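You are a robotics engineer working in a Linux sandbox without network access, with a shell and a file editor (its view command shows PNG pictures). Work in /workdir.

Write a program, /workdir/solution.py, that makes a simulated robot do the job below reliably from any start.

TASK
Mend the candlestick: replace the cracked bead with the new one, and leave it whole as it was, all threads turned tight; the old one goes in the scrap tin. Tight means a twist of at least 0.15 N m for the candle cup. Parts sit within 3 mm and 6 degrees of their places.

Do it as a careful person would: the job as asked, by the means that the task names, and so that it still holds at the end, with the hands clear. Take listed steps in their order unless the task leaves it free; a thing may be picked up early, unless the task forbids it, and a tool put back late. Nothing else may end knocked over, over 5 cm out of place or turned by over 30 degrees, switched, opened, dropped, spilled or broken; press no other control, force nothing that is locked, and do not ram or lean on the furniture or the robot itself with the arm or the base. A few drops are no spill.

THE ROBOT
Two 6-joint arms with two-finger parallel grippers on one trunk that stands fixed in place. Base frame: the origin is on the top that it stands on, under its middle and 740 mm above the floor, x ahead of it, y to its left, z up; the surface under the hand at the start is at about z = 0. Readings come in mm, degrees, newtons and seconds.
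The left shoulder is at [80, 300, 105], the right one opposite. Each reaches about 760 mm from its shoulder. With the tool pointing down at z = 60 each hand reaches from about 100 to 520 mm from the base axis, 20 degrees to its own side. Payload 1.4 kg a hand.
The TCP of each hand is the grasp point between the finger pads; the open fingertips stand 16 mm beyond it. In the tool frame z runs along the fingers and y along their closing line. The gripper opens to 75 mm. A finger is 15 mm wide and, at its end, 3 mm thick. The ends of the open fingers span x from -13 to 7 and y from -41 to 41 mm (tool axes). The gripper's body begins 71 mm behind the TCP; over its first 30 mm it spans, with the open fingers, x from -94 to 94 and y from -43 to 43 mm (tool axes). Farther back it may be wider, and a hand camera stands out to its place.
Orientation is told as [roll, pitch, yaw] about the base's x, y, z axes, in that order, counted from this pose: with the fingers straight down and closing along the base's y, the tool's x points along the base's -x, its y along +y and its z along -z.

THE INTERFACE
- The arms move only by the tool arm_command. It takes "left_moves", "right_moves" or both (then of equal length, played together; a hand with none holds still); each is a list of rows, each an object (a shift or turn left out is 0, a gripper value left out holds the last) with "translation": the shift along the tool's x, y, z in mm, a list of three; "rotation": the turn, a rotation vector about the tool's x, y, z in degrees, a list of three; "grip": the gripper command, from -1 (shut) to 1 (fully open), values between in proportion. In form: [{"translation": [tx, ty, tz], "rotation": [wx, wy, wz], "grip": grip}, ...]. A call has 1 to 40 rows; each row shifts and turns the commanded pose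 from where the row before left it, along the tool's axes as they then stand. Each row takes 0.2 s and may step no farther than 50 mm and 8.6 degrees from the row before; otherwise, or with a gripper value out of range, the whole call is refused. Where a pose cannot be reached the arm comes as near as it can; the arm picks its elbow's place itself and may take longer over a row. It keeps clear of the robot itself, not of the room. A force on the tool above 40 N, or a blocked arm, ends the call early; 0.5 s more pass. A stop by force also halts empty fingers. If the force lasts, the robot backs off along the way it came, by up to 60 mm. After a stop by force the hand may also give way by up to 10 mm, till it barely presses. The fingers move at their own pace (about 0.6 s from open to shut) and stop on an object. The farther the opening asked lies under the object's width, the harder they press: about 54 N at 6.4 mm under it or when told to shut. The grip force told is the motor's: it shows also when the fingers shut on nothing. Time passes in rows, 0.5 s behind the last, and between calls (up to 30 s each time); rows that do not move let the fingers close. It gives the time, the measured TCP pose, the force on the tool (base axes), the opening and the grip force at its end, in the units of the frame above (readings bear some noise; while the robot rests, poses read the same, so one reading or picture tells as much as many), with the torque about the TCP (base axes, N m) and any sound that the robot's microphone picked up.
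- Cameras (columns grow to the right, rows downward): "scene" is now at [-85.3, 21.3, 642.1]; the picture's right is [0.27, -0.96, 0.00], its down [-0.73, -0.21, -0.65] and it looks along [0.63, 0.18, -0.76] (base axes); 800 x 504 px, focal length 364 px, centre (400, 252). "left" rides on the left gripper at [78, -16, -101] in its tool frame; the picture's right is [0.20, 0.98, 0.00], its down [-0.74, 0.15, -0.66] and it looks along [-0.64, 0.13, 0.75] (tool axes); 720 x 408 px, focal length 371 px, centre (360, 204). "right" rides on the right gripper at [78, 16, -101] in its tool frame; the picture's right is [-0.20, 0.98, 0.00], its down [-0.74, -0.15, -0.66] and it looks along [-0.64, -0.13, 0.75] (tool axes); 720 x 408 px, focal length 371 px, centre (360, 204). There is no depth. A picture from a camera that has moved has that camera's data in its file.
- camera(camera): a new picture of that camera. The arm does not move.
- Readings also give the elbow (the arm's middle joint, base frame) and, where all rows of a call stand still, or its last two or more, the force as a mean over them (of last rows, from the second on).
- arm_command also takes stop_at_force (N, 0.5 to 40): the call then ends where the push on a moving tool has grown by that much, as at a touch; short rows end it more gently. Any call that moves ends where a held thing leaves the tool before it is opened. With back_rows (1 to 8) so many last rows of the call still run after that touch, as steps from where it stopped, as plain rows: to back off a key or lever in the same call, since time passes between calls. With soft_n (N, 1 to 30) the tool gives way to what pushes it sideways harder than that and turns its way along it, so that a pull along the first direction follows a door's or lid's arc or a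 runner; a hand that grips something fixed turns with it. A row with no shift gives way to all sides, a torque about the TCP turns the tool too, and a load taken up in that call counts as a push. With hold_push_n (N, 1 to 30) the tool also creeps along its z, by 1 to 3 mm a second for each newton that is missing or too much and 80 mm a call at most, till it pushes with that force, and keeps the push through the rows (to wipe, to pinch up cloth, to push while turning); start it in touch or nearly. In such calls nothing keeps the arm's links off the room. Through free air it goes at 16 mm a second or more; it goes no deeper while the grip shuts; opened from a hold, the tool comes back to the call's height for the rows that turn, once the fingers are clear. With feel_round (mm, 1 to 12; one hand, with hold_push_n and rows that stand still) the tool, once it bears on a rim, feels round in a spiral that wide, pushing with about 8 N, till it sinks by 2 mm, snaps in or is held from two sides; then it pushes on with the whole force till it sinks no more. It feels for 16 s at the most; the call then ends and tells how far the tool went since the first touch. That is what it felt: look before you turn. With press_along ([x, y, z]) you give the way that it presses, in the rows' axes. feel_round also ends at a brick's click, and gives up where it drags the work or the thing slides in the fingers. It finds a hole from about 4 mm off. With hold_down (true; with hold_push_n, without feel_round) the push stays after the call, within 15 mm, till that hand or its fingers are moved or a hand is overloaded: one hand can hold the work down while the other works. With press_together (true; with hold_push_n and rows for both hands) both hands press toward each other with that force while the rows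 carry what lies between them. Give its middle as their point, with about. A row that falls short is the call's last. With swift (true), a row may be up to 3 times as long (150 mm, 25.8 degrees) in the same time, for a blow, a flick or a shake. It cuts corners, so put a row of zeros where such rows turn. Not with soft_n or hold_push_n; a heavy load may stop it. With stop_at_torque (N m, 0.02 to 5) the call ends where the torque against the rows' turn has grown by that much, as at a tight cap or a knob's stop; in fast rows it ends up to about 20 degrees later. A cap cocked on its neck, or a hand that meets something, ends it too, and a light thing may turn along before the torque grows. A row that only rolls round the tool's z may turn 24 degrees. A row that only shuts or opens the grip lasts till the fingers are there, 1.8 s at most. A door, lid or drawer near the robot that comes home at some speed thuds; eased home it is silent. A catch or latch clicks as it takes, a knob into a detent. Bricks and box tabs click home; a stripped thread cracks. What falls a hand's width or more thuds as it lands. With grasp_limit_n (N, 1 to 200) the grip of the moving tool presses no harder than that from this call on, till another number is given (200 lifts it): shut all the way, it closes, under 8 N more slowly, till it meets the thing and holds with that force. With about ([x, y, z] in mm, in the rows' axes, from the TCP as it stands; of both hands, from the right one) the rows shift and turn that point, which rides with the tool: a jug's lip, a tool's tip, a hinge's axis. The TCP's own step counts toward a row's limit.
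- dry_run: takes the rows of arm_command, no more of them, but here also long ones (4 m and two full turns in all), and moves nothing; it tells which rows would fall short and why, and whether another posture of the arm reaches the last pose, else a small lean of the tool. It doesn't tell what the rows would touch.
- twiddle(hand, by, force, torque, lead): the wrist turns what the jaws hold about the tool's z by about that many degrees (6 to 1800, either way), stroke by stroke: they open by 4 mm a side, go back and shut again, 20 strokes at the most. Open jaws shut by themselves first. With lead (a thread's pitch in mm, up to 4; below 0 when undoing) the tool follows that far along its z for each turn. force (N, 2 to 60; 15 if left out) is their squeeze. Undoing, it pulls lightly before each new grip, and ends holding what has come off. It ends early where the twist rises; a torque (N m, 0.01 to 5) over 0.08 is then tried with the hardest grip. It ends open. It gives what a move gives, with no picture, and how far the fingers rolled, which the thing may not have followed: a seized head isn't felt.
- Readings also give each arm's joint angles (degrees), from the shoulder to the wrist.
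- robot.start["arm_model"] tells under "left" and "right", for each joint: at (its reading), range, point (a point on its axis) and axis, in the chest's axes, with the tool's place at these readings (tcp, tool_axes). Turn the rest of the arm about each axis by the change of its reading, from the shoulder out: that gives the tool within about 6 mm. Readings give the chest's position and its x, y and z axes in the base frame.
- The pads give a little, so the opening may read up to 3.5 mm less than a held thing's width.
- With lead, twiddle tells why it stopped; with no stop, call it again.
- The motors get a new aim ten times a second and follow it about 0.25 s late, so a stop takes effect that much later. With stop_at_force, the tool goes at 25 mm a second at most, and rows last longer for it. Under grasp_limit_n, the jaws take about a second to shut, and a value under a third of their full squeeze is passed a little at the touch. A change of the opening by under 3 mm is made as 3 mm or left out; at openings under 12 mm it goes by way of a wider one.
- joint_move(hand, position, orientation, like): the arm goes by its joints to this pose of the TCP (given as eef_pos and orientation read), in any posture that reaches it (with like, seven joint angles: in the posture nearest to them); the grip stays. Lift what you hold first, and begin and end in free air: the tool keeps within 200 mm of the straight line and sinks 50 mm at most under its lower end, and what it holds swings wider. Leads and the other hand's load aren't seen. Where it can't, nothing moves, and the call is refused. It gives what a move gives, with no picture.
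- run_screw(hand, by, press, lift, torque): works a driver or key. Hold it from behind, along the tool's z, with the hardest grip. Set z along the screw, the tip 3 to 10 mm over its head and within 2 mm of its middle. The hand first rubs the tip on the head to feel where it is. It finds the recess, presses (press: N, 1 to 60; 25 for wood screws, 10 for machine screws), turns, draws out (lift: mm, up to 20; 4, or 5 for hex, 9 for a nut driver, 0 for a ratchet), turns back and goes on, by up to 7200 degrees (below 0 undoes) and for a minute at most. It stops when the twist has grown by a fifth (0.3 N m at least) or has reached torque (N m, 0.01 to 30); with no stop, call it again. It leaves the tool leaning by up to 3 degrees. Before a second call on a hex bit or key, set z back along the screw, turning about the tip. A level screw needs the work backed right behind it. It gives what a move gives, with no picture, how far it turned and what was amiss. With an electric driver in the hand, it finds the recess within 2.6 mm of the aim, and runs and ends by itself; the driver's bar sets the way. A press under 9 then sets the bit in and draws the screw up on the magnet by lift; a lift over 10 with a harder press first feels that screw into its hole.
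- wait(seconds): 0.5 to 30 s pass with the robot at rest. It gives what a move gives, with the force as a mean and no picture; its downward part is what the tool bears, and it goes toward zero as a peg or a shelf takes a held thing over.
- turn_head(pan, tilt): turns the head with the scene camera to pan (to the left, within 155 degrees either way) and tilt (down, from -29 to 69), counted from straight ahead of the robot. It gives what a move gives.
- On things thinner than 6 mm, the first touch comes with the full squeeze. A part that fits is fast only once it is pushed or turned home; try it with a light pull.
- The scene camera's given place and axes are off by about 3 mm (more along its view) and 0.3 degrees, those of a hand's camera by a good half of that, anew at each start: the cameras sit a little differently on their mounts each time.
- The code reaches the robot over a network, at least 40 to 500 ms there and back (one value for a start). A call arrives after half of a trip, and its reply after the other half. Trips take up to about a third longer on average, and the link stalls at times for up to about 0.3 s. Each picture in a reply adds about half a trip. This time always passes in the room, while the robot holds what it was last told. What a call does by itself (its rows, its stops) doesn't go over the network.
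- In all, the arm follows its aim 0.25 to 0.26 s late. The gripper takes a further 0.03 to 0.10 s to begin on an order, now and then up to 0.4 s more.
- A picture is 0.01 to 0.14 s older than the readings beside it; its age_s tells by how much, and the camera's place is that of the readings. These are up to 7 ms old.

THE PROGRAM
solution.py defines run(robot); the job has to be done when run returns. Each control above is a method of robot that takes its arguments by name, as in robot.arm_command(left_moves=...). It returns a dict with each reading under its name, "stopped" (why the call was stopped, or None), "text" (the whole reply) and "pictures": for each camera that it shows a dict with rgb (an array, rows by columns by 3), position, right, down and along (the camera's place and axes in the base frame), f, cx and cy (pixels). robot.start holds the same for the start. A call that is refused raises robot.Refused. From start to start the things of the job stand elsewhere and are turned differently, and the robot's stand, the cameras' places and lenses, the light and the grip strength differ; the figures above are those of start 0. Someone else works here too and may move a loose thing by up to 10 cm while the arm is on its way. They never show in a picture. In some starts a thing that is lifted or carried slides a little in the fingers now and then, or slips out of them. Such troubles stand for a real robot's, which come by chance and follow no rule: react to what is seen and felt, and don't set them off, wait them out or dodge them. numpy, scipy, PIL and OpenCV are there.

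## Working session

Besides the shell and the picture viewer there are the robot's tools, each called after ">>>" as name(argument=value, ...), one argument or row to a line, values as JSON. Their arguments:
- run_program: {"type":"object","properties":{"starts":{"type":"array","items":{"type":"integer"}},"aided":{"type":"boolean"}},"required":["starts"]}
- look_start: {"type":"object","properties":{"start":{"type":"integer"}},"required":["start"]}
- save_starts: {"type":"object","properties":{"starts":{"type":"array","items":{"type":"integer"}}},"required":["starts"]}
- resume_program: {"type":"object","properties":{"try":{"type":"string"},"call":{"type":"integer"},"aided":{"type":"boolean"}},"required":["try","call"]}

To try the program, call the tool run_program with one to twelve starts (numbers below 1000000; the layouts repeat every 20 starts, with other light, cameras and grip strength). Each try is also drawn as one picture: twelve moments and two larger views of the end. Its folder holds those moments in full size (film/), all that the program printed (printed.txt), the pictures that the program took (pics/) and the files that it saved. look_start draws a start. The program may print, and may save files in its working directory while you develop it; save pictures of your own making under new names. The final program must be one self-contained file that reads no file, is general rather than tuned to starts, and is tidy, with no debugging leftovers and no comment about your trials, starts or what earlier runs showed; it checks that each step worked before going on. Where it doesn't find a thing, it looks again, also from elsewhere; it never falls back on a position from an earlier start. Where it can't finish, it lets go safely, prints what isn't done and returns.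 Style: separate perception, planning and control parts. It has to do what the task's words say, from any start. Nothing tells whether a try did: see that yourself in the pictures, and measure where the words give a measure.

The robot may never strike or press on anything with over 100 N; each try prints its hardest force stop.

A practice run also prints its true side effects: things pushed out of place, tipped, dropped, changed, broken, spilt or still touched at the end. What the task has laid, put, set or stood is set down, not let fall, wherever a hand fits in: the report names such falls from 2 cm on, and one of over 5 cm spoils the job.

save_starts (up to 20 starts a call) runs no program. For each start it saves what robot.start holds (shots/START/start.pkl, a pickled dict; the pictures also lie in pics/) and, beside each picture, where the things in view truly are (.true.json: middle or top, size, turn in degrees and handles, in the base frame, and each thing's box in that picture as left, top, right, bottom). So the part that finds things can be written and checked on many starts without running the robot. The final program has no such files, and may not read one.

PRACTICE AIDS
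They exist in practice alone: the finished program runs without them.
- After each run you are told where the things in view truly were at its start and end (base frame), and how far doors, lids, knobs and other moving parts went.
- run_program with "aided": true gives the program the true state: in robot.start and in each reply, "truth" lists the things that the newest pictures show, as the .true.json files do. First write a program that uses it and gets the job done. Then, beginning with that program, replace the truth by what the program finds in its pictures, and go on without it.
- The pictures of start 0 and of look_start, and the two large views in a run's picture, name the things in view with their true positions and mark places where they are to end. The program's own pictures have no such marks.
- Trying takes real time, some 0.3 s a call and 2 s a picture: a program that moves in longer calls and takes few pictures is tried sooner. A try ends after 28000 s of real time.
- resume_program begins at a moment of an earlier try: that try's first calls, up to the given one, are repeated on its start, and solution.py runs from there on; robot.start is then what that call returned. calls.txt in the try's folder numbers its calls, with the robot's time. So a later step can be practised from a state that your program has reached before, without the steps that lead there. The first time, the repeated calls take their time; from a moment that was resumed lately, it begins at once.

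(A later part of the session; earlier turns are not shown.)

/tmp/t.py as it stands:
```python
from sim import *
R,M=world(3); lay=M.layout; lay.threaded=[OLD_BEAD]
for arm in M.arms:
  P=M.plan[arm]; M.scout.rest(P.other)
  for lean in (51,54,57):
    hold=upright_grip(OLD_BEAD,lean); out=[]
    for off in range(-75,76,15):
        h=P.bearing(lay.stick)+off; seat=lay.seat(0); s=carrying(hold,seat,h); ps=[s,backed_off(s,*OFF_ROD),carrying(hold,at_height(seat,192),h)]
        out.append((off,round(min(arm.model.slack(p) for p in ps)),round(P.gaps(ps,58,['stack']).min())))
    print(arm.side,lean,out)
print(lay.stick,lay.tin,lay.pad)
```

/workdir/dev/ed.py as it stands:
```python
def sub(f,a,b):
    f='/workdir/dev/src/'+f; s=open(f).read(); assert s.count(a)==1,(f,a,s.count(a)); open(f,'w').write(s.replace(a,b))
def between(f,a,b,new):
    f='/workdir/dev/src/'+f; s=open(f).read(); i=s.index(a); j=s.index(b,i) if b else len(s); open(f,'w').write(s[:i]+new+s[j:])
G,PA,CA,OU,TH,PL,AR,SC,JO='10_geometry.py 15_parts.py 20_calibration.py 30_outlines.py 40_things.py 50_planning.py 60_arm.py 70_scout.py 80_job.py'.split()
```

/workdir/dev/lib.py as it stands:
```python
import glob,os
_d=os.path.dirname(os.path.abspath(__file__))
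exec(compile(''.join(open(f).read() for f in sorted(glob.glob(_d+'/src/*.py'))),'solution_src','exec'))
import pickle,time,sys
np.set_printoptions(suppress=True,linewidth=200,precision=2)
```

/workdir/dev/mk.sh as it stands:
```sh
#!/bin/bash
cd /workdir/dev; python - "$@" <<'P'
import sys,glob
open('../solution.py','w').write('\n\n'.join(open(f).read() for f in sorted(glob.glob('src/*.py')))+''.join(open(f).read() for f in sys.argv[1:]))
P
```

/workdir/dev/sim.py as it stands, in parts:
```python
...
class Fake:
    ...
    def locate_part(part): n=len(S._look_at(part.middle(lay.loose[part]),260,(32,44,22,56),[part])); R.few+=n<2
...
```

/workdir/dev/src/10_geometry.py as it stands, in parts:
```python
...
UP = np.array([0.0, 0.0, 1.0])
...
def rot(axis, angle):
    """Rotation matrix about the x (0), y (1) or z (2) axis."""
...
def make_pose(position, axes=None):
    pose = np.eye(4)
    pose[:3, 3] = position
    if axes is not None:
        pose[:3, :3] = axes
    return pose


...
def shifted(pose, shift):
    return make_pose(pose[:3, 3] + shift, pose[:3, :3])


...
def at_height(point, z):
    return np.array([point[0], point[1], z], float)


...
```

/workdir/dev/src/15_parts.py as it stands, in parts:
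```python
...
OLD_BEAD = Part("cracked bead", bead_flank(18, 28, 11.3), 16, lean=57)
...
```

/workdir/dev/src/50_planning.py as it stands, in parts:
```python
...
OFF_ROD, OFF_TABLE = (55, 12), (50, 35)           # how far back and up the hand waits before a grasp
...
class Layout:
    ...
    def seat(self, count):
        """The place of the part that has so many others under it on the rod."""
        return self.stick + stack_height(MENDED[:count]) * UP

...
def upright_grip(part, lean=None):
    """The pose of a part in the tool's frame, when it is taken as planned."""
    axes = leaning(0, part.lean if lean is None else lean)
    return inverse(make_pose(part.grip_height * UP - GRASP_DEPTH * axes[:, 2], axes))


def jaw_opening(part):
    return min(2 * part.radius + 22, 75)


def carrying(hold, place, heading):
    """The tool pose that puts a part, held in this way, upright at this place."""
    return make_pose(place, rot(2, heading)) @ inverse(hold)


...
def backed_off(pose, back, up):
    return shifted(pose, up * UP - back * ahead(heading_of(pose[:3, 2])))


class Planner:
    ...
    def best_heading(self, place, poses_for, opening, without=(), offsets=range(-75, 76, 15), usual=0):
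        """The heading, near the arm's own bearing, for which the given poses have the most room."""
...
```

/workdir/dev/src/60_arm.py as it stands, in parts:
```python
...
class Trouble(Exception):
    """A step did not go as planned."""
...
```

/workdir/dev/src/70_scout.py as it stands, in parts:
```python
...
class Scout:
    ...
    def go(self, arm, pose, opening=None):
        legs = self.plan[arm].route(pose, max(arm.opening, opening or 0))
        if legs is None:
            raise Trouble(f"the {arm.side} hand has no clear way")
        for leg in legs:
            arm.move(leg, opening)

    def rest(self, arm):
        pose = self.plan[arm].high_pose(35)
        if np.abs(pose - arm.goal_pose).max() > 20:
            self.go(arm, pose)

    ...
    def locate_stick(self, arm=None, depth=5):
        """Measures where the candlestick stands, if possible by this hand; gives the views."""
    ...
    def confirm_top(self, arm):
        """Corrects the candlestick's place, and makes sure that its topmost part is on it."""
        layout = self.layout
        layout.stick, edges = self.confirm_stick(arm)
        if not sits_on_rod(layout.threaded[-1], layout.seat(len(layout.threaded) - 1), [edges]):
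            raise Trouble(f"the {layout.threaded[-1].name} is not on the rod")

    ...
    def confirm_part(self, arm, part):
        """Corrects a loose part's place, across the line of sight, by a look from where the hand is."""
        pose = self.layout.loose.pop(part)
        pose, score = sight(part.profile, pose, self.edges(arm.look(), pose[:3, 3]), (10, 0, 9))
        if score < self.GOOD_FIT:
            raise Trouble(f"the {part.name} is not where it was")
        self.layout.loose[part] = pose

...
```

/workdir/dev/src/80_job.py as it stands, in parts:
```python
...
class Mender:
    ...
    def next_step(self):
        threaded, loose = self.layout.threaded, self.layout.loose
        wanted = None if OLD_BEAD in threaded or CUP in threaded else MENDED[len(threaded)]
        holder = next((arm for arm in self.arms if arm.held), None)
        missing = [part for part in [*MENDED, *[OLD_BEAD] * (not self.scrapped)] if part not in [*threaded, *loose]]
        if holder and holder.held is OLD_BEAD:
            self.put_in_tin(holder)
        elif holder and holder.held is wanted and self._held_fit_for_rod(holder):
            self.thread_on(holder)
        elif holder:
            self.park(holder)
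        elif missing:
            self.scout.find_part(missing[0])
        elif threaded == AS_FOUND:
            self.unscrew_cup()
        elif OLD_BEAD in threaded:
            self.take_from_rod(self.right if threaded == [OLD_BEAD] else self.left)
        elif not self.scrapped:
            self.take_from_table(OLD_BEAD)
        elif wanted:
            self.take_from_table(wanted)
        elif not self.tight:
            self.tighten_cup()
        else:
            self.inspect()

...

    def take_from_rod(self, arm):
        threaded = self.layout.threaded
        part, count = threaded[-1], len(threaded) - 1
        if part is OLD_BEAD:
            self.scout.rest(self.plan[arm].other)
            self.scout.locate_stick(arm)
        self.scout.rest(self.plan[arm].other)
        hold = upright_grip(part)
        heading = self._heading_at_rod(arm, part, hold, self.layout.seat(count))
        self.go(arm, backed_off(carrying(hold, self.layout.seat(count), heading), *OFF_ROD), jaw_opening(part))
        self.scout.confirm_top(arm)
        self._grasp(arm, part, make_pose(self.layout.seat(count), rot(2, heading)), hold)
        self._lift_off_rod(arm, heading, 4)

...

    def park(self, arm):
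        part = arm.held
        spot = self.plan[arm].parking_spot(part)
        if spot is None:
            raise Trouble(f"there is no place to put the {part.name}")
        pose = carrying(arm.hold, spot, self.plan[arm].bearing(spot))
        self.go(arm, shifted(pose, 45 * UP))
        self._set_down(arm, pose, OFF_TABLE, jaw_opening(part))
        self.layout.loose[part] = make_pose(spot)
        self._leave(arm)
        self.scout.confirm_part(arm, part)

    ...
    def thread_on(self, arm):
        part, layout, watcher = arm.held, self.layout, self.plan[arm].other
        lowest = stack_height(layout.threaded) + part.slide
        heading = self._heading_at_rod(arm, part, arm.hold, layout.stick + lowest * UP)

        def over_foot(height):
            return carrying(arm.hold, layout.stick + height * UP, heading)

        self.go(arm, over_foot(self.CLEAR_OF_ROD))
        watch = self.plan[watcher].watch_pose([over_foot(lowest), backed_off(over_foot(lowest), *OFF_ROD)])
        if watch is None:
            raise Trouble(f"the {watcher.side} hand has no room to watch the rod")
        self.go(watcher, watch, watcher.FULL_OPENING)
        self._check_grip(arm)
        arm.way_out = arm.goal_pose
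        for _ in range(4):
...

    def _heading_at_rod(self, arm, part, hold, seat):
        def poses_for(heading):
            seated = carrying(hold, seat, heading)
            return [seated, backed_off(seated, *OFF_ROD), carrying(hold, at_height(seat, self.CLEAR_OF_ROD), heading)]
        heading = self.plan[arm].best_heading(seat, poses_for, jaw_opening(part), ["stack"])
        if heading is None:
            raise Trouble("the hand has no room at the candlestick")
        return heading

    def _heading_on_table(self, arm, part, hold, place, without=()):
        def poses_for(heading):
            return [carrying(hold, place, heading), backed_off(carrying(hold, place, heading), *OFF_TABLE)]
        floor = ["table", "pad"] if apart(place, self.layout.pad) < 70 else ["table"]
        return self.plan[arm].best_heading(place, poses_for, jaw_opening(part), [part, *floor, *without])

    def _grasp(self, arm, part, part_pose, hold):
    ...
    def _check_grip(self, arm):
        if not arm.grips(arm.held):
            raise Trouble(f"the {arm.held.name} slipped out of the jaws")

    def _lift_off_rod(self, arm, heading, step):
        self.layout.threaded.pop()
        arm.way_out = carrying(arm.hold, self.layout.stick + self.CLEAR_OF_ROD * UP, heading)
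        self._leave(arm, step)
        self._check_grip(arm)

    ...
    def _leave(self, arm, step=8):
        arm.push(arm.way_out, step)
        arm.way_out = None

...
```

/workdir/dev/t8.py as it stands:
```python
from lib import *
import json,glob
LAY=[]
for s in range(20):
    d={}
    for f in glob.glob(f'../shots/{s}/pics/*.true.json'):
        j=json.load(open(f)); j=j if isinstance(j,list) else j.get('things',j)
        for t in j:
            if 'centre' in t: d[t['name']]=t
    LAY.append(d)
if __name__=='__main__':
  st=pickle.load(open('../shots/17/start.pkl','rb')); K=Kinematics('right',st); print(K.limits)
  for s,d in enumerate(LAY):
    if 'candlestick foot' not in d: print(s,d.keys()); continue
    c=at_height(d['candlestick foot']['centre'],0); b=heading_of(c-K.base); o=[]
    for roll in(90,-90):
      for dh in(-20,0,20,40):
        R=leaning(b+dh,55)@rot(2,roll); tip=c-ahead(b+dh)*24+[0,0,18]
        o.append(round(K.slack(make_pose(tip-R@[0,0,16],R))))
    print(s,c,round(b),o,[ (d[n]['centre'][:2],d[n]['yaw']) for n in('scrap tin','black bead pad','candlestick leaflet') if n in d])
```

```bash
cd /workdir/dev; printf '#!/bin/bash\ncd /workdir/dev; PYTHONPATH=.:$PYTHONPATH python "$@"\n' > py; chmod +x py; ./py /tmp/t.py
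```

```text
left 51 [(-75, -20, 27), (-60, -7, 27), (-45, 6, 27), (-30, -2, -1), (-15, -6, -20), (0, -8, -46), (15, -6, -20), (30, -2, 17), (45, 6, 27), (60, -7, 18), (75, -20, -14)]
left 54 [(-75, -22, 27), (-60, -9, 27), (-45, 5, 27), (-30, -4, -1), (-15, -8, -20), (0, -10, -41), (15, -8, -20), (30, -4, 14), (45, 5, 27), (60, -9, 18), (75, -22, -21)]
left 57 [(-75, -24, 26), (-60, -11, 26), (-45, 4, 26), (-30, -5, -1), (-15, -11, -20), (0, -12, -36), (15, -11, -20), (30, -5, 11), (45, 4, 26), (60, -11, 18), (75, -24, -26)]
right 51 [(-75, -13, -42), (-60, 14, -42), (-45, 34, -42), (-30, 24, -42), (-15, 16, -20), (0, 14, 2), (15, 16, 13), (30, 24, 13), (45, 34, 13), (60, 14, 13), (75, -13, 15)]
right 54 [(-75, -13, -42), (-60, 17, -42), (-45, 34, -42), (-30, 21, -42), (-15, 13, -19), (0, 10, 1), (15, 13, 5), (30, 21, 5), (45, 34, 5), (60, 17, 5), (75, -13, 8)]
right 57 [(-75, -13, -42), (-60, 19, -42), (-45, 32, -42), (-30, 18, -42), (-15, 10, -19), (0, 7, 1), (15, 10, -2), (30, 18, -2), (45, 32, -2), (60, 19, -2), (75, -13, 1)]
[127. 107.   0.] [204. -48.   0.] [199. 367.   0.]
```

```bash
cd /workdir/dev; cat > /tmp/e.py <<'E'
from ed import *
sub(JO,'self.take_from_rod(self.right if threaded == [OLD_BEAD] else self.left)','self.take_from_rod()')
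between(JO,'    def take_from_rod(','    def park(','''    def take_from_rod(self):
        layout = self.layout
        part, count = layout.threaded[-1], len(layout.threaded) - 1
        arm, hold, heading = self._choose_grip(part, [part.lean], layout.seat(count), self._heading_at_rod)
        if arm is self.right:
            self.scout.locate_stick(arm)
            self.scout.rest(self.left)
        self.go(arm, backed_off(carrying(hold, layout.seat(count), heading), *OFF_ROD), jaw_opening(part))
        self.scout.confirm_top(arm)
        self._grasp(arm, part, make_pose(layout.seat(count), rot(2, heading)), hold)
        self._lift_off_rod(arm, heading, 4)

    def take_from_table(self, part):
        loose = self.layout.loose
        self.scout.locate_part(part)
        arm, hold, heading = self._choose_grip(part, [part.lean, 20], loose[part][:3, 3], self._heading_on_table)
        self.go(arm, backed_off(carrying(hold, loose[part][:3, 3], heading), *OFF_TABLE), jaw_opening(part))
        self.scout.confirm_part(arm, part)
        self._grasp(arm, part, make_pose(loose[part][:3, 3], rot(2, heading)), hold)
        del loose[part]
        arm.way_out = shifted(arm.goal_pose, 45 * UP)
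        self._leave(arm, 6)
        self._check_grip(arm)

''')
between(JO,'    def _heading_at_rod(','    def _heading_on_table(','''    def _choose_grip(self, part, leans, place, find_heading):
        """The hand, hold and heading for taking a part; the right hand is the one at the tin's side."""
        for arm, lean in itertools.product(self.arms[::-1] if part is OLD_BEAD else self.arms, leans):
            self.scout.rest(self.plan[arm].other)
            hold = upright_grip(part, lean)
            heading = find_heading(arm, part, hold, place)
            if heading is not None:
                return arm, hold, heading
        raise Trouble(f"the hands have no room at the {part.name}")

    def _heading_at_rod(self, arm, part, hold, seat):
        def poses_for(heading):
            seated = carrying(hold, seat, heading)
            return [seated, backed_off(seated, *OFF_ROD), carrying(hold, at_height(seat, self.CLEAR_OF_ROD), heading)]
        return self.plan[arm].best_heading(seat, poses_for, jaw_opening(part), ["stack"])

''')
sub(JO,'''layout.stick + lowest * UP)

''','''layout.stick + lowest * UP)
        if heading is None:
            raise Trouble("the hand has no room at the candlestick")

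''')
E
./py /tmp/e.py; python sim.py 3 19; ./mk.sh exp/harness.py
```

```text
3 [127. 107.] ok 394 3737 51 few 1 [('stroke', 100), 257, 142, 142, 142, 146, 147, 212, ('stroke', 100)] slowest (1.5, 3, (63, '_look_at')) legs 3 gap (17, '_look_at') 21
19 [322.  50.] ok 381 3474 56 few 1 [('stroke', 100), 107, 107, 107, 107, 107, 107, 107, ('stroke', 100)] slowest (0.8, 2, (23, 'thread_on')) legs 2 gap (16, 'thread_on') 19
```

>>> run_program(
  starts=[2,5,12,3],
  aided=true,
)

```text
start 2: the program ran to its end; ended at 636 s after 283 calls; force stops 0; side effects: none; picture: runs/032_start2/film.png
truly, at the start (base frame, mm): candlestick foot middle [193.0, 152.0, 85.0], turned -61.0 degrees; new bead middle [256.0, 341.0, 22.0], turned -85.0 degrees; silver collar middle [193.0, 152.0, 70.0], turned -61.0 degrees; silver baluster middle [193.0, 152.0, 96.0], turned -61.0 degrees; silver collar middle [193.0, 152.0, 122.0], turned -61.0 degrees; drip pan middle [193.0, 152.0, 155.0], turned -61.0 degrees; candle cup middle [193.0, 152.0, 180.0], turned -61.0 degrees; cracked bead middle [193.0, 152.0, 50.0], turned -61.0 degrees; stick tin top [332.0, -65.0, 4.0], turned -66.0 degrees; black bead pad middle [256.0, 341.0, 4.0], turned -85.0 degrees; candlestick leaflet middle [553.0, 174.0, 133.0], turned -98.0 degrees; scrap tin middle [332.0, -65.0, 14.0], turned -66.0 degrees
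truly, at the end (base frame, mm): candlestick foot middle [194.0, 151.0, 85.0], turned -59.0 degrees; new bead middle [195.0, 151.0, 50.0], turned -117.0 degrees; silver collar middle [512.0, 544.0, 6.0], turned 66.0 degrees; silver baluster middle [380.0, 264.0, 20.0], turned -46.0 degrees; silver collar middle [423.0, 572.0, 6.0], turned -1.0 degrees; jasper bead middle [269.0, 584.0, 10.0], turned 33.0 degrees; drip pan middle [446.0, 481.0, 7.0], turned 3.0 degrees; candle cup middle [388.0, 175.0, 19.0], turned -37.0 degrees; cracked bead middle [321.0, -72.0, 18.0], turned -94.0 degrees; stick tin top [332.0, -65.0, 4.0], turned -66.0 degrees; black bead pad middle [256.0, 341.0, 4.0], turned -85.0 degrees; scrap tin middle [332.0, -65.0, 14.0], turned -66.0 degrees; candlestick leaflet middle [553.0, 174.0, 133.0], turned -98.0 degrees
9986
[260 595s] thread_on left new bead
   find_rod_tip #[53] 0.48 at [179.5 151.1   5. ] d [0.  0.  3.5] turn  | candlestick foot err [-12.5  -1.9   5. ] t0 y-60.0
   find_rod_tip #[54] 0.46 at [179.5 151.1   1.5] d [0. 0. 0.] turn  | candlestick foot err [-12.5  -1.9   1.5] t0 y-60.0
   measure_hold #[55] 0.54 at [176.3 158.1 183.2] d [-2.7  0.2  3. ] turn  | new bead err [-11.6  -1.9   4.2] t1 y-117.0
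   offset [-3.1  7.1 11.6] ('true', array([-4.,  7.]), 9.0, 1) hold [-0.7  0.   5.1]
   find_rod_tip #[56] 0.46 at [179.2 151.7   1.9] d [0.  0.  0.3] turn  | candlestick foot err [-12.8  -1.3   1.9] t0 y-60.0
   find_rod_tip #[57] 0.46 at [179.2 151.7   1.2] d [ 0.   0.  -0.3] turn  | candlestick foot err [-12.8  -1.3   1.2] t0 y-60.0
   measure_hold #[58] 0.57 at [178.8 150.8 180.6] d [-0.5  0.   0.4] turn  | new bead err [-11.2  -1.2   3.6] t1 y-117.0
   offset [-0.4 -0.8  9.4] ('true', array([-2., -1.]), 6.0, 1) hold [-0.7  0.   4.4]
[275 620s] _feel_for_hole left  new bead
   >> foot 276 [193.0, 154.0, 85.0] [191.0, 153.0, 86.0] 1
   passes 1 [-0.1 -0.3 -7.9]
   measure_hold #[59] 0.59 at [180.1 151.3 160.1] d [ 0.9 -0.1 -0.1] turn  | new bead err [-11.8  -1.7   4.1] t1 y-117.0
   offset [  0.9  -0.4 -11.1] ('true', array([0., 0.]), -14.0, 1) hold [-1.2  0.   5.2]
   >> foot 280 [191.0, 153.0, 86.0] [194.0, 151.0, 85.0] 0
   confirm_stick #[60] 0.36 at [179.2 151.7   5.3] d [0.  0.  3.8] turn  | candlestick foot err [-14.8   0.7   5.3] t0 y-59.0
[283 636s] take_from_table lower collar
Trouble: the left hand has no clear way.
[283 636s] recover
le "solution.py", line 1887, in run
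    REC['start'] = {k: v for k, v in robot.start.items()}; MENDER = Mender(SPY); MENDER.mend()
                                                                                 ~~~~~~~~~~~^^
  File "solution.py", line 1865, in g
    r = f(s, *a, **k)
  File "solution.py", line 1466, in mend
    self.carry_on()
    ~~~~~~~~~~~~~^^
  File "solution.py", line 1865, in g
    r = f(s, *a, **k)
  File "solution.py", line 1476, in carry_on
    self.recover()
    ~~~~~~~~~~~~^^
  File "solution.py", line 1865, in g
    r = f(s, *a, **k)
  File "solution.py", line 1514, in recover
    self.scout.rest(arm)
    ~~~~~~~~~~~~~~~^^^^^
  File "solution.py", line 1302, in rest
    self.go(arm, pose)
    ~~~~~~~^^^^^^^^^^^
  File "solution.py", line 1295, in go
    raise Trouble(f"the {arm.side} hand has no clear way")
<run_path>.Trouble: the left hand has no clear way

END 283 635.5 60 cpu 45

start 5: the program ran to its end; ended at 1294 s after 564 calls; force stops 0; side effects: none; picture: runs/032_start5/film.png
truly, at the start (base frame, mm): candlestick foot middle [313.0, 192.0, 85.0], turned -106.0 degrees; new bead middle [313.0, 305.0, 22.0], turned -107.0 degrees; silver collar middle [313.0, 192.0, 70.0], turned -106.0 degrees; silver baluster middle [313.0, 192.0, 96.0], turned -106.0 degrees; silver collar middle [313.0, 192.0, 122.0], turned -106.0 degrees; drip pan middle [313.0, 192.0, 155.0], turned -106.0 degrees; candle cup middle [313.0, 192.0, 180.0], turned -106.0 degrees; cracked bead middle [313.0, 192.0, 50.0], turned -106.0 degrees; stick tin top [259.0, -103.0, 4.0], turned -100.0 degrees; black bead pad middle [313.0, 305.0, 4.0], turned -107.0 degrees; candlestick leaflet middle [540.0, 163.0, 133.0], turned -82.0 degrees; scrap tin middle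 [259.0, -103.0, 14.0], turned -100.0 degrees
truly, at the end (base frame, mm): candlestick foot middle [321.0, 188.0, 85.0], turned -109.0 degrees; new bead middle [321.0, 188.0, 50.0], turned -117.0 degrees; silver collar middle [322.0, 188.0, 70.0], turned -75.0 degrees; silver baluster middle [322.0, 188.0, 96.0], turned -112.0 degrees; silver collar middle [322.0, 187.0, 122.0], turned -93.0 degrees; jasper bead middle [322.0, 188.0, 138.0], turned -105.0 degrees; drip pan middle [322.0, 188.0, 155.0], turned -92.0 degrees; candle cup middle [321.0, 188.0, 184.0], turned -127.0 degrees; cracked bead middle [262.0, -102.0, 20.0], turned -131.0 degrees; stick tin top [259.0, -103.0, 4.0], turned -100.0 degrees; black bead pad middle [313.0, 305.0, 4.0], turned -107.0 degrees; scrap tin middle [259.0, -103.0, 14.0], turned -100.0 degrees; candlestick leaflet middle [540.0, 163.0, 133.0], turned -82.0 degrees
092s] recover
   locate_stick #[120, 121] 0.27 at [310.3 185.2  -0.2] d [-2.5  0.6 -0.2] turn  | candlestick foot err [-10.7  -2.8  -0.2] t0 y-109.0
[498 1117s] tighten_cup
   locate_stick #[122, 123] 0.26 at [310.7 185.2  -0.3] d [ 0.5  0.  -0.3] turn  | candlestick foot err [-10.3  -2.8  -0.3] t0 y-109.0
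[503 1127s] _hold_foot 
   confirm_stick #[124] 0.31 at [311.2 187.2  -1.2] d [ 0.5  2.  -0.9] turn  | candlestick foot err [-9.8 -0.8 -1.2] t0 y-109.0
   !! 511 1151.0 stopped in row 6 (right hand): the arm was blocked (hand on something outside); the commanded pose is now the measured one None twist -0.04 w 75.0 0.0 yaw 39.1
Trouble: stopped in row 6 (right hand): the arm was blocked (hand on something outside); the commanded pose is now the measured one.
[511 1151s] recover
   locate_stick #[125, 126] 0.26 at [310.1 185.2  -0.2] d [-0.6  0.  -0.2] turn  | candlestick foot err [-10.9  -2.8  -0.2] t0 y-109.0
[518 1173s] tighten_cup
   locate_stick #[127, 128] 0.25 at [310.  185.4   0. ] d [-0.2  0.2  0. ] turn  | candlestick foot err [-11.   -2.6   0. ] t0 y-109.0
[523 1184s] _hold_foot 
   confirm_stick #[129] 0.31 at [311.5 187.   -1.2] d [ 1.6  1.6 -1.2] turn  | candlestick foot err [-9.5 -1.  -1.2] t0 y-109.0
   !! 534 1211.1 stopped in row 6 (right hand): the arm was blocked (hand on something outside); the commanded pose is now the measured one None twist -0.01 w 75.0 0.0 yaw 39.5
Trouble: stopped in row 6 (right hand): the arm was blocked (hand on something outside); the commanded pose is now the measured one.
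[534 1211s] recover
   locate_stick #[130, 131] 0.26 at [309.6 184.9  -0.2] d [-0.3 -0.5 -0.2] turn  | candlestick foot err [-11.4  -3.1  -0.2] t0 y-109.0
[541 1234s] tighten_cup
   locate_stick #[132, 133] 0.24 at [309.8 185.8   0. ] d [0.2 0.9 0. ] turn  | candlestick foot err [-11.2  -2.2   0. ] t0 y-109.0
[546 1244s] _hold_foot 
   confirm_stick #[134] 0.31 at [311.3 186.8  -1. ] d [ 1.5  0.9 -1. ] turn  | candlestick foot err [-9.7 -1.2 -1. ] t0 y-109.0
   !! 557 1271.2 stopped in row 6 (right hand): the arm was blocked (hand on something outside); the commanded pose is now the measured one None twist -0.03 w 75.0 0.0 yaw 39.2
Trouble: stopped in row 6 (right hand): the arm was blocked (hand on something outside); the commanded pose is now the measured one.
[557 1271s] recover
   locate_stick #[135, 136] 0.26 at [310.7 185.4  -0.3] d [ 0.9 -0.5 -0.3] turn  | candlestick foot err [-10.3  -2.6  -0.3] t0 y-109.0
END 564 1293.7 136 cpu 74

start 12: the program ran to its end; ended at 1176 s after 617 calls; force stops 0; side effects: none; picture: runs/032_start12/film.png
truly, at the start (base frame, mm): candlestick foot middle [235.0, 59.0, 85.0], turned -77.0 degrees; new bead middle [205.0, 332.0, 22.0], turned -91.0 degrees; silver collar middle [235.0, 59.0, 70.0], turned -77.0 degrees; silver baluster middle [235.0, 59.0, 96.0], turned -77.0 degrees; silver collar middle [235.0, 59.0, 122.0], turned -77.0 degrees; drip pan middle [235.0, 59.0, 155.0], turned -77.0 degrees; candle cup middle [235.0, 59.0, 180.0], turned -77.0 degrees; cracked bead middle [235.0, 59.0, 50.0], turned -77.0 degrees; stick tin top [223.0, -110.0, 4.0], turned -93.0 degrees; black bead pad middle [205.0, 332.0, 4.0], turned -91.0 degrees; candlestick leaflet middle [495.0, 72.0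, 133.0], turned -94.0 degrees; scrap tin middle [223.0, -110.0, 14.0], turned -93.0 degrees
truly, at the end (base frame, mm): candlestick foot middle [235.0, 50.0, 85.0], turned -75.0 degrees; new bead middle [235.0, 50.0, 50.0], turned 4.0 degrees; silver collar middle [236.0, 50.0, 70.0], turned -60.0 degrees; silver baluster middle [236.0, 50.0, 96.0], turned -73.0 degrees; silver collar middle [236.0, 50.0, 122.0], turned -73.0 degrees; jasper bead middle [236.0, 50.0, 138.0], turned -46.0 degrees; drip pan middle [236.0, 50.0, 155.0], turned -43.0 degrees; candle cup middle [235.0, 50.0, 184.0], turned -72.0 degrees; cracked bead middle [222.0, -109.0, 20.0], turned -106.0 degrees; stick tin top [223.0, -110.0, 4.0], turned -93.0 degrees; scrap tin middle [223.0, -110.0, 14.0], turned -93.0 degrees; candlestick leaflet middle [495.0, 72.0, 133.0], turned -94.0 degrees
p pan err [-7.   2.5 -0.5] t2 y-44.0
   offset [-1.4  2.8  6.1] ('true', array([0., 3.]), 5.0, 2) hold [ 1.4 -0.  10.8]
   find_rod_tip #[143] 0.42 at [229.2  52.9  -0.9] d [ 0.   0.  -0.5] turn  | candlestick foot err [-5.8  2.9 -0.9] t0 y-75.0
   find_rod_tip #[144] 0.32 at [229.2  52.9  -0.4] d [0. 0. 0.] turn  | candlestick foot err [-5.8  2.9 -0.4] t0 y-75.0
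   measure_hold #[145] 0.24 at [228.5  54.8 178.2] d [-0.2  0.2  0.3] turn  | drip pan err [-6.4  2.7 -0. ] t1 y-44.0
   offset [-0.7  1.9  8.6] ('true', array([0., 2.]), 7.0, 1) hold [ 1.4 -0.  10.4]
[572 1095s] _feel_for_hole left  drip pan
   passes 0 [-2.5  2.4 -8. ]
   measure_hold #[146] 0.26 at [230.2  51.5 161.8] d [ 1.1 -1.7  0.5] turn  | drip pan err [-5.8  1.5  0.5] t2 y-43.0
   offset [ 1.  -1.4 -7.9] ('true', array([1., 0.]), -9.0, 2) hold [-0.4 -0.  11.5]
   confirm_stick #[147] 0.33 at [229.8  53.4  -0.4] d [0.6 0.5 0. ] turn  | candlestick foot err [-5.2  3.4 -0.4] t0 y-75.0
[579 1102s] take_from_table candle cup
   locate_part #[148] 0.66 at [334.  172.7  -0.9] d [ 2.1 -0.3  0. ] turn  | candle cup err [-11.    4.7  -1.2] t0 y-42.0
   locate_part #[149] 0.46 at [338.  169.1  -4.4] d [ 6.2 -3.9 -3.5] turn  | candle cup err [-7.   1.1 -4.7] t0 y-42.0
   confirm_part #[150] 0.34 at [334.4 173.3  -1.7] d [ 0.2  0.5 -0.6] turn  | candle cup err [-10.6   5.3  -2. ] t0 y-42.0
   width -2.0
[593 1132s] thread_on left candle cup
   find_rod_tip #[151] 0.29 at [229.4  52.7  -1. ] d [ 0.   0.  -0.7] turn  | candlestick foot err [-5.6  2.7 -1. ] t0 y-75.0
   find_rod_tip #[152] 0.29 at [229.4  52.7  -0.5] d [ 0.   0.  -0.2] turn  | candlestick foot err [-5.6  2.7 -0.5] t0 y-75.0
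   measure_hold #[153] 0.28 at [227.5  54.4 177.4] d [-0.6  0.9 -1.2] turn  | candle cup err [-5.4  2.2  1.1] t2 y-72.0
   offset [-1.8  1.7  7.9] ('true', array([-2.,  2.]), 6.0, 2) hold [ 2.  -0.   9.3]
[603 1148s] _feel_for_hole left  candle cup
   passes 1 [ 1.  -1.2 -4.3]
   measure_hold #[154] 0.28 at [229.5  52.3 165.6] d [-0.1  0.1  0.1] turn  | candle cup err [-5.6  2.4  0.4] t0 y-72.0
   offset [ 0.2 -0.4 -3.8] ('true', array([0., 0.]), -5.0, 0) hold [ 2.  -0.   9.1]
   confirm_stick #[155] 0.32 at [230.1  53.3  -1.1] d [ 0.8  0.6 -0.8] turn  | candlestick foot err [-4.9  3.3 -1.1] t0 y-75.0
Trouble: the candle cup is not on the rod.
[611 1156s] recover
   locate_stick #[156, 157] 0.28 at [227.   54.4   0. ] d [-3.1  1.1  0. ] turn  | candlestick foot err [-8.   4.4  0. ] t0 y-75.0
END 617 1176.2 157 cpu 78

start 3: the program ran to its end; ended at 501 s after 199 calls; force stops 0; side effects: none; picture: runs/032_start3/film.png
truly, at the start (base frame, mm): candlestick foot middle [127.0, 107.0, 85.0], turned -104.0 degrees; silver collar middle [127.0, 107.0, 70.0], turned -104.0 degrees; silver baluster middle [127.0, 107.0, 96.0], turned -104.0 degrees; silver collar middle [127.0, 107.0, 122.0], turned -104.0 degrees; drip pan middle [127.0, 107.0, 155.0], turned -104.0 degrees; candle cup middle [127.0, 107.0, 180.0], turned -104.0 degrees; cracked bead middle [127.0, 107.0, 50.0], turned -104.0 degrees; stick tin top [204.0, -48.0, 4.0], turned -117.0 degrees; candlestick leaflet middle [470.0, 174.0, 133.0], turned -104.0 degrees; black bead pad middle [199.0, 367.0, 4.0], turned -92.0 degrees; scrap tin middle [204.0, -48.0, 14.0], turned -117.0 degrees
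truly, at the end (base frame, mm): candlestick foot middle [126.0, 109.0, 85.0], turned -103.0 degrees; new bead middle [199.0, 367.0, 22.0], turned -92.0 degrees; silver collar middle [126.0, 109.0, 70.0], turned -103.0 degrees; silver baluster middle [126.0, 109.0, 96.0], turned -103.0 degrees; silver collar middle [126.0, 109.0, 122.0], turned -103.0 degrees; jasper bead middle [356.0, 552.0, 10.0], turned -4.0 degrees; drip pan middle [407.0, 467.0, 7.0], turned -19.0 degrees; candle cup middle [287.0, 90.0, 19.0], turned -81.0 degrees; cracked bead middle [126.0, 109.0, 50.0], turned -103.0 degrees; stick tin top [204.0, -48.0, 4.0], turned -117.0 degrees; scrap tin middle [204.0, -48.0, 14.0], turned -117.0 degrees; black bead pad middle [199.0, 367.0, 4.0], turned -92.0 degrees; candlestick leaflet middle [470.0, 174.0, 133.0], turned -104.0 degrees
7] 0.39 at [122.  108.8  -0.9] d [ 2.5 -1.5 -0.9] turn  | candlestick foot err [-5.   1.8 -0.9] t0 y-104.0
   confirm_stick #[28] 0.27 at [120.4 110.7  -1.9] d [ 0.9  0.4 -1.9] turn  | candlestick foot err [-6.6  3.7 -1.9] t0 y-104.0
   >> foot 94 [127.0, 107.0, 85.0] [127.0, 109.0, 85.0] 0
   width -1.5
[132 302s] park left candle cup
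   confirm_part #[29] 0.35 at [276.7  91.9  -1. ] d [-2.7 -3.5 -1. ] turn  | candle cup err [-10.3   1.9  -1.3] t0 y-81.0
[139 317s] take_from_rod
   confirm_stick #[30] 0.30 at [119.2 109.8  -1.4] d [-1.2 -0.9  0.5] turn  | candlestick foot err [-6.8  0.8 -1.4] t0 y-103.0
   width -2.799999999999997
[148 334s] park left drip pan
   confirm_part #[31] 0.56 at [397.2 464.2  -2.7] d [ 0.1 -0.2 -2.7] turn  | drip pan err [-9.8 -2.8 -3. ] t0 y-19.0
[154 350s] take_from_rod
   confirm_stick #[32] 0.34 at [119.2 109.8  -0.1] d [0.  0.  1.2] turn  | candlestick foot err [-6.8  0.8 -0.1] t0 y-103.0
   width -2.1999999999999993
[162 371s] park left red bead
   confirm_part #[33] 0.37 at [342.8 546.2  -2.3] d [-0.2  0.2 -2.3] turn  | jasper bead err [-13.2  -5.8  -2.3] t0 y-4.0
[168 386s] take_from_rod
   confirm_stick #[34] 0.33 at [118.9 109.3   1.1] d [-0.4 -0.5  1.2] turn  | candlestick foot err [-7.1  0.3  1.1] t0 y-103.0
Trouble: the upper collar is not on the rod.
[171 397s] recover
   locate_stick #[35] 0.42 at [118.7 111.7   0.3] d [-0.2  2.3  0.3] turn  | candlestick foot err [-7.3  2.7  0.3] t0 y-103.0
[175 411s] take_from_rod
   confirm_stick #[36] 0.33 at [117.6 110.3   1.6] d [-1.1 -1.4  1.2] turn  | candlestick foot err [-8.4  1.3  1.6] t0 y-103.0
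Trouble: the upper collar is not on the rod.
[179 426s] recover
   locate_stick #[37] 0.42 at [118.5 111.5   0.2] d [0.9 1.2 0.2] turn  | candlestick foot err [-7.5  2.5  0.2] t0 y-103.0
[183 441s] take_from_rod
   confirm_stick #[38] 0.31 at [117.6 110.4   1.8] d [-0.9 -1.2  1.6] turn  | candlestick foot err [-8.4  1.4  1.8] t0 y-103.0
Trouble: the upper collar is not on the rod.
[187 456s] recover
   locate_stick #[39] 0.42 at [117.9 111.9   0.2] d [0.3 1.6 0.2] turn  | candlestick foot err [-8.1  2.9  0.2] t0 y-103.0
[191 471s] take_from_rod
   confirm_stick #[40] 0.30 at [117.  110.7   1.8] d [-0.9 -1.2  1.6] turn  | candlestick foot err [-9.   1.7  1.8] t0 y-103.0
Trouble: the upper collar is not on the rod.
[195 485s] recover
   locate_stick #[41] 0.42 at [117.8 111.8   0.2] d [0.8 1.1 0.2] turn  | candlestick foot err [-8.2  2.8  0.2] t0 y-103.0
END 199 500.1 41 cpu 35
```

```bash
cd /workdir; for s in 5 12 2; do echo == $s; grep -E "^\[|Trouble|>>|!!|passes|offset" runs/032_start$s/printed.txt | sed -e 's/array//g; s/the commanded pose is now the measured one//' | cut -c1-130 | awk '/take_from_rod|park|put_in/{l=$0; next} {if(l&&/>>|Trouble|!!/)print l; l=""; print}' | head -78; done
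```

```text
== 5
[0 0s] mend
[0 0s] calibrate
[48 86s] survey
[48 86s] _search_stick
[50 86s] _search_new_bead
[57 120s] carry_on
[57 120s] unscrew_cup
[57 120s] _hold_foot 
[237 581s] take_from_table new bead
[251 614s] thread_on left new bead
   offset [ 5.7 -6.5 11.6] ('true', ([-1.,  2.]), 12.0, 0) hold [-9.5 -0.  16.4]
   offset [-7.1 10.1  9.6] ('true', ([-7.,  9.]), 8.0, 1) hold [-3.8  0.   6.5]
   offset [-1.4  0.8 15.5] ('true', ([-1.,  0.]), 7.0, 0) hold [-8.9  0.   1.2]
   >> foot 267 [313.0, 192.0, 85.0] [314.0, 190.0, 85.0] 0
[271 645s] _feel_for_hole left  new bead
   >> foot 272 [314.0, 190.0, 85.0] [312.0, 192.0, 86.0] 1
   passes 0 [-3.5  3.3 -9. ]
   >> foot 273 [312.0, 192.0, 86.0] [314.0, 191.0, 85.0] 0
   offset [-0.5  0.6 -9.2] ('true', ([ 0., -1.]), -18.0, 1) hold [-8.5  0.   1.7]
   >> foot 275 [314.0, 191.0, 85.0] [321.0, 188.0, 85.0] 0
[278 660s] take_from_table lower collar
[291 694s] thread_on left lower collar
   offset [-6.2  4.5 13.6] ('true', ([-6.,  4.]), 10.0, 2) hold [-0.5 -0.   6.1]
   offset [ 3.4 -3.7  6.7] ('true', ([-1.,  2.]), 5.0, 2) hold [-3.8  0.  12.2]
   offset [-5.5  6.1  6.8] ('true', ([-6.,  6.]), 6.0, 1) hold [ 0.8 -0.   7.8]
   offset [ 0.3  0.5 10.2] ('true', ([0., 1.]), 10.0, 2) hold [ 1.2 -0.   7.8]
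[311 726s] _feel_for_hole left  lower collar
   passes 1 [-0.5  0.2 -9.1]
   offset [ 3.9 -4.7 -8.3] ('true', ([1., 0.]), -9.0, 2) hold [-3.  0. 12.]
[319 741s] take_from_table baluster
[333 776s] thread_on left baluster
   offset [-0.1 -1.8 10.1] ('true', ([-1., -2.]), 10.0, 1) hold [-3.2  0.   9.2]
[341 795s] _feel_for_hole left  baluster
   >> foot 344 [321.0, 188.0, 85.0] [319.0, 189.0, 86.0] 2
   passes 2 [ -8.1   3.5 -11.3]
   >> foot 345 [319.0, 189.0, 86.0] [321.0, 188.0, 85.0] 0
   offset [ -3.1   0.2 -11.7] ('true', ([-2.,  1.]), -14.0, 8) hold [-3.7  0.   9. ]
[350 811s] take_from_table upper collar
[363 844s] thread_on left upper collar
   offset [-2.5  0.   9.1] ('true', ([-4.,  1.]), 8.0, 1) hold [ 0.6 -0.   9.4]
[375 867s] _feel_for_hole left  upper collar
   passes 1 [ 0.3 -0.5 -9.2]
   offset [ 0.6 -1.6 -9.5] ('true', ([-1.,  0.]), -11.0, 1) hold [-0.5  0.   9.8]
[383 880s] take_from_table red bead
[397 915s] thread_on left red bead
   offset [-1.9  1.  12.3] ('true', ([-3.,  1.]), 11.0, 1) hold [0.1 0.  5.7]
[406 934s] _feel_for_hole left  red bead
   passes 0 [-2.7  1.  -7.9]
   offset [-0.3 -0.3 -9.6] ('true', ([0., 0.]), -11.0, 2) hold [-0.6  0.   5.5]
[413 945s] take_from_table drip pan
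[430 981s] thread_on left drip pan
   offset [ 0.2 -0.2  9. ] ('true', ([0., 0.]), 9.0, 1) hold [-1.6  0.  10.1]
[441 1004s] _feel_for_hole left  drip pan
   passes 1 [ -0.5   0.3 -12.5]
   offset [ 0.3 -0.7 -9. ] ('true', ([1., 0.]), -10.0, 2) hold [-1.9  0.  10.2]
[449 1014s] take_from_table candle cup
[462 1048s] thread_on left candle cup
   offset [-4.3  1.4  7.6] ('true', ([-4.,  2.]), 7.0, 0) hold [ 1.5 -0.   7.5]
   offset [-0.8  1.2  5. ] ('true', ([-1.,  2.]), 4.0, 1) hold [ 1.4 -0.   7.6]
[478 1074s] _feel_for_hole left  candle cup
   passes 6 [ 1.5  0.4 -5. ]
   offset [ 0.5 -0.5 -4.1] ('true', ([0., 0.]), -5.0, 0) hold [ 1.5 -0.   7.1]
Trouble: the candle cup is not on the rod.
[491 1092s] recover
[498 1117s] tighten_cup
[503 1127s] _hold_foot 
   !! 511 1151.0 stopped in row 6 (right hand): the arm was blocked (hand on something outside);  None twist -0.04 w 75.0 0.0 yaw 
Trouble: stopped in row 6 (right hand): the arm was blocked (hand on something outside); .
[511 1151s] recover
[518 1173s] tighten_cup
[523 1184s] _hold_foot 
   !! 534 1211.1 stopped in row 6 (right hand): the arm was blocked (hand on something outside);  None twist -0.01 w 75.0 0.0 yaw 
Trouble: stopped in row 6 (right hand): the arm was blocked (hand on something outside); .
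[534 1211s] recover
[541 1234s] tighten_cup
[546 1244s] _hold_foot 
   !! 557 1271.2 stopped in row 6 (right hand): the arm was blocked (hand on something outside);  None twist -0.03 w 75.0 0.0 yaw 
Trouble: stopped in row 6 (right hand): the arm was blocked (hand on something outside); .
== 12
[0 0s] mend
[0 0s] calibrate
[48 70s] survey
[48 70s] _search_stick
[50 70s] _search_new_bead
[57 104s] carry_on
[57 104s] unscrew_cup
[57 104s] _hold_foot 
[213 464s] take_from_rod
   >> foot 227 [235.0, 59.0, 85.0] [233.0, 53.0, 85.0] 0
[237 525s] take_from_table new bead
[260 577s] take_from_table new bead
[275 601s] thread_on left new bead
   offset [-1.6  7.3 11.7] ('true', ([-1.,  7.]), 13.0, 1) hold [-2.3 -0.   4.5]
   offset [ 0.8  2.3 10.1] ('true', ([1., 2.]), 7.0, 1) hold [-5.9 -0.   2.7]
[287 621s] _feel_for_hole left  new bead
   passes 1 [ -0.9   0.2 -11.6]
   offset [  0.   -0.4 -11.1] ('true', ([0., 0.]), -14.0, 1) hold [-5.7 -0.   2.9]
   >> foot 292 [233.0, 53.0, 85.0] [235.0, 50.0, 85.0] 0
[295 635s] take_from_table lower collar
[313 667s] thread_on left lower collar
   offset [-4.  -5.2 12.4] ('true', ([-3.,  2.]), 11.0, 2) hold [-3.8 -0.   9.4]
   offset [-1.9  2.1 10.2] ('true', ([1., 8.]), 9.0, 1) hold [-2.2 -0.   7.7]
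[327 690s] _feel_for_hole left  lower collar
Trouble: the lower collar did not find the rod.
[348 719s] recover
[353 737s] thread_on left lower collar
   offset [-2.5  9.5  2.8] ('true', ([-3., 10.]), 2.0, 1) hold [ 4.4  0.  12.4]
   offset [-1.5 -4.2  9. ] ('true', ([0., 3.]), 8.0, 1) hold [ 2.2  0.  14.3]
   offset [ 3.5  5.5 10.2] ('true', ([1., 8.]), 10.0, 1) hold [ 2.4  0.  14.8]
   offset [ 1.1 -0.5  8.2] ('true', ([-2.,  2.]), 8.0, 1) hold [ 1.5  0.  15.6]
[373 756s] _feel_for_hole left  lower collar
   >> foot 376 [235.0, 50.0, 85.0] [231.0, 55.0, 88.0] 4
   passes 2 [ -4.9   5.9 -12.2]
   >> foot 377 [231.0, 55.0, 88.0] [235.0, 50.0, 85.0] 0
   offset [-0.5 -0.7 -5.7] ('true', ([0., 0.]), -7.0, 2) hold [ 3.3  0.  12.3]
[382 771s] take_from_table baluster
[394 798s] thread_on left baluster
   offset [-2.7  1.4  6.4] ('true', ([-3.,  2.]), 5.0, 2) hold [1.4 0.  9.2]
   offset [-2.2  0.4  7.2] ('true', ([-2.,  2.]), 7.0, 2) hold [1.8 0.  9.6]
[409 819s] _feel_for_hole left  baluster
   passes 3 [-1.6 -2.7 -8.6]
   offset [ 0.1 -1.6 -8.8] ('true', ([1., 0.]), -9.0, 2) hold [1.2 0.  9.5]
[419 834s] take_from_table upper collar
[433 864s] thread_on left upper collar
   offset [-4.4 -7.7 11.8] ('true', ([-1., -2.]), 7.0, 2) hold [-5.1  0.   8.7]
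Trouble: the upper collar is not seen in the jaws.
[444 881s] recover
[449 900s] thread_on left upper collar
   offset [-4.   7.   4.1] ('true', ([-3.,  7.]), 3.0, 2) hold [-0.2 -0.  10.9]
   offset [-3.5  6.5  7.4] ('true', ([1., 1.]), 7.0, 1) hold [ 4.4 -0.   7.1]
   offset [ 4.5 -5.7 10.7] ('true', ([ 5., -5.]), 10.0, 2) hold [-0.  -0.  11.1]
   offset [-3.9  6.  10.5] ('true', ([0., 1.]), 10.0, 2) hold [ 4.5 -0.   6.8]
[472 923s] _feel_for_hole left  upper collar
Trouble: the upper collar did not find the rod.
[493 952s] recover
[498 970s] thread_on left upper collar
   offset [ 1.6 -0.3  9.7] ('true', ([2., 0.]), 9.0, 2) hold [-0.2 -0.  11.7]
[506 983s] _feel_for_hole left  upper collar
   passes 1 [-0.2 -0.1 -9.9]
   offset [-0.2 -0.1 -8.7] ('true', ([0., 0.]), -10.0, 2) hold [-0.3 -0.  11.4]
[514 994s] take_from_table red bead
[526 1020s] thread_on left red bead
   offset [-1.   2.   9.9] ('true', ([-1.,  2.]), 8.0, 3) hold [ 1.2 -0.   7.3]
[535 1038s] _feel_for_hole left  red bead
   passes 0 [-2.6  3.2 -7.7]
   offset [-0.5  0.8 -9.1] ('true', ([0., 0.]), -12.0, 4) hold [ 1.  -0.   6.8]
[542 1047s] take_from_table drip pan
[554 1073s] thread_on left drip pan
   offset [-2.2  2.3  6.1] ('true', ([-1.,  3.]), 5.0, 1) hold [ 1.  -0.  10.4]
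   offset [-1.4  2.8  6.1] ('true', ([0., 3.]), 5.0, 2) hold [ 1.4 -0.  10.8]
   offset [-0.7  1.9  8.6] ('true', ([0., 2.]), 7.0, 1) hold [ 1.4 -0.  10.4]
[572 1095s] _feel_for_hole left  drip pan
   passes 0 [-2.5  2.4 -8. ]
   offset [ 1.  -1.4 -7.9] ('true', ([1., 0.]), -9.0, 2) hold [-0.4 -0.  11.5]
[579 1102s] take_from_table candle cup
[593 1132s] thread_on left candle cup
   offset [-1.8  1.7  7.9] ('true', ([-2.,  2.]), 6.0, 2) hold [ 2.  -0.   9.3]
== 2
[0 0s] mend
[0 0s] calibrate
[48 76s] survey
[48 76s] _search_stick
[50 76s] _search_new_bead
[54 101s] carry_on
[54 101s] unscrew_cup
[54 101s] _hold_foot 
   >> foot 100 [193.0, 152.0, 85.0] [193.0, 154.0, 85.0] 0
[230 534s] take_from_table new bead
[249 575s] take_from_table new bead
[260 595s] thread_on left new bead
   offset [-3.1  7.1 11.6] ('true', ([-4.,  7.]), 9.0, 1) hold [-0.7  0.   5.1]
   offset [-0.4 -0.8  9.4] ('true', ([-2., -1.]), 6.0, 1) hold [-0.7  0.   4.4]
[275 620s] _feel_for_hole left  new bead
   >> foot 276 [193.0, 154.0, 85.0] [191.0, 153.0, 86.0] 1
   passes 1 [-0.1 -0.3 -7.9]
   offset [  0.9  -0.4 -11.1] ('true', ([0., 0.]), -14.0, 1) hold [-1.2  0.   5.2]
   >> foot 280 [191.0, 153.0, 86.0] [194.0, 151.0, 85.0] 0
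[283 636s] take_from_table lower collar
Trouble: the left hand has no clear way.
[283 636s] recover
    raise Trouble(f"the {arm.side} hand has no clear way")
<run_path>.Trouble: the left hand has no clear way
```

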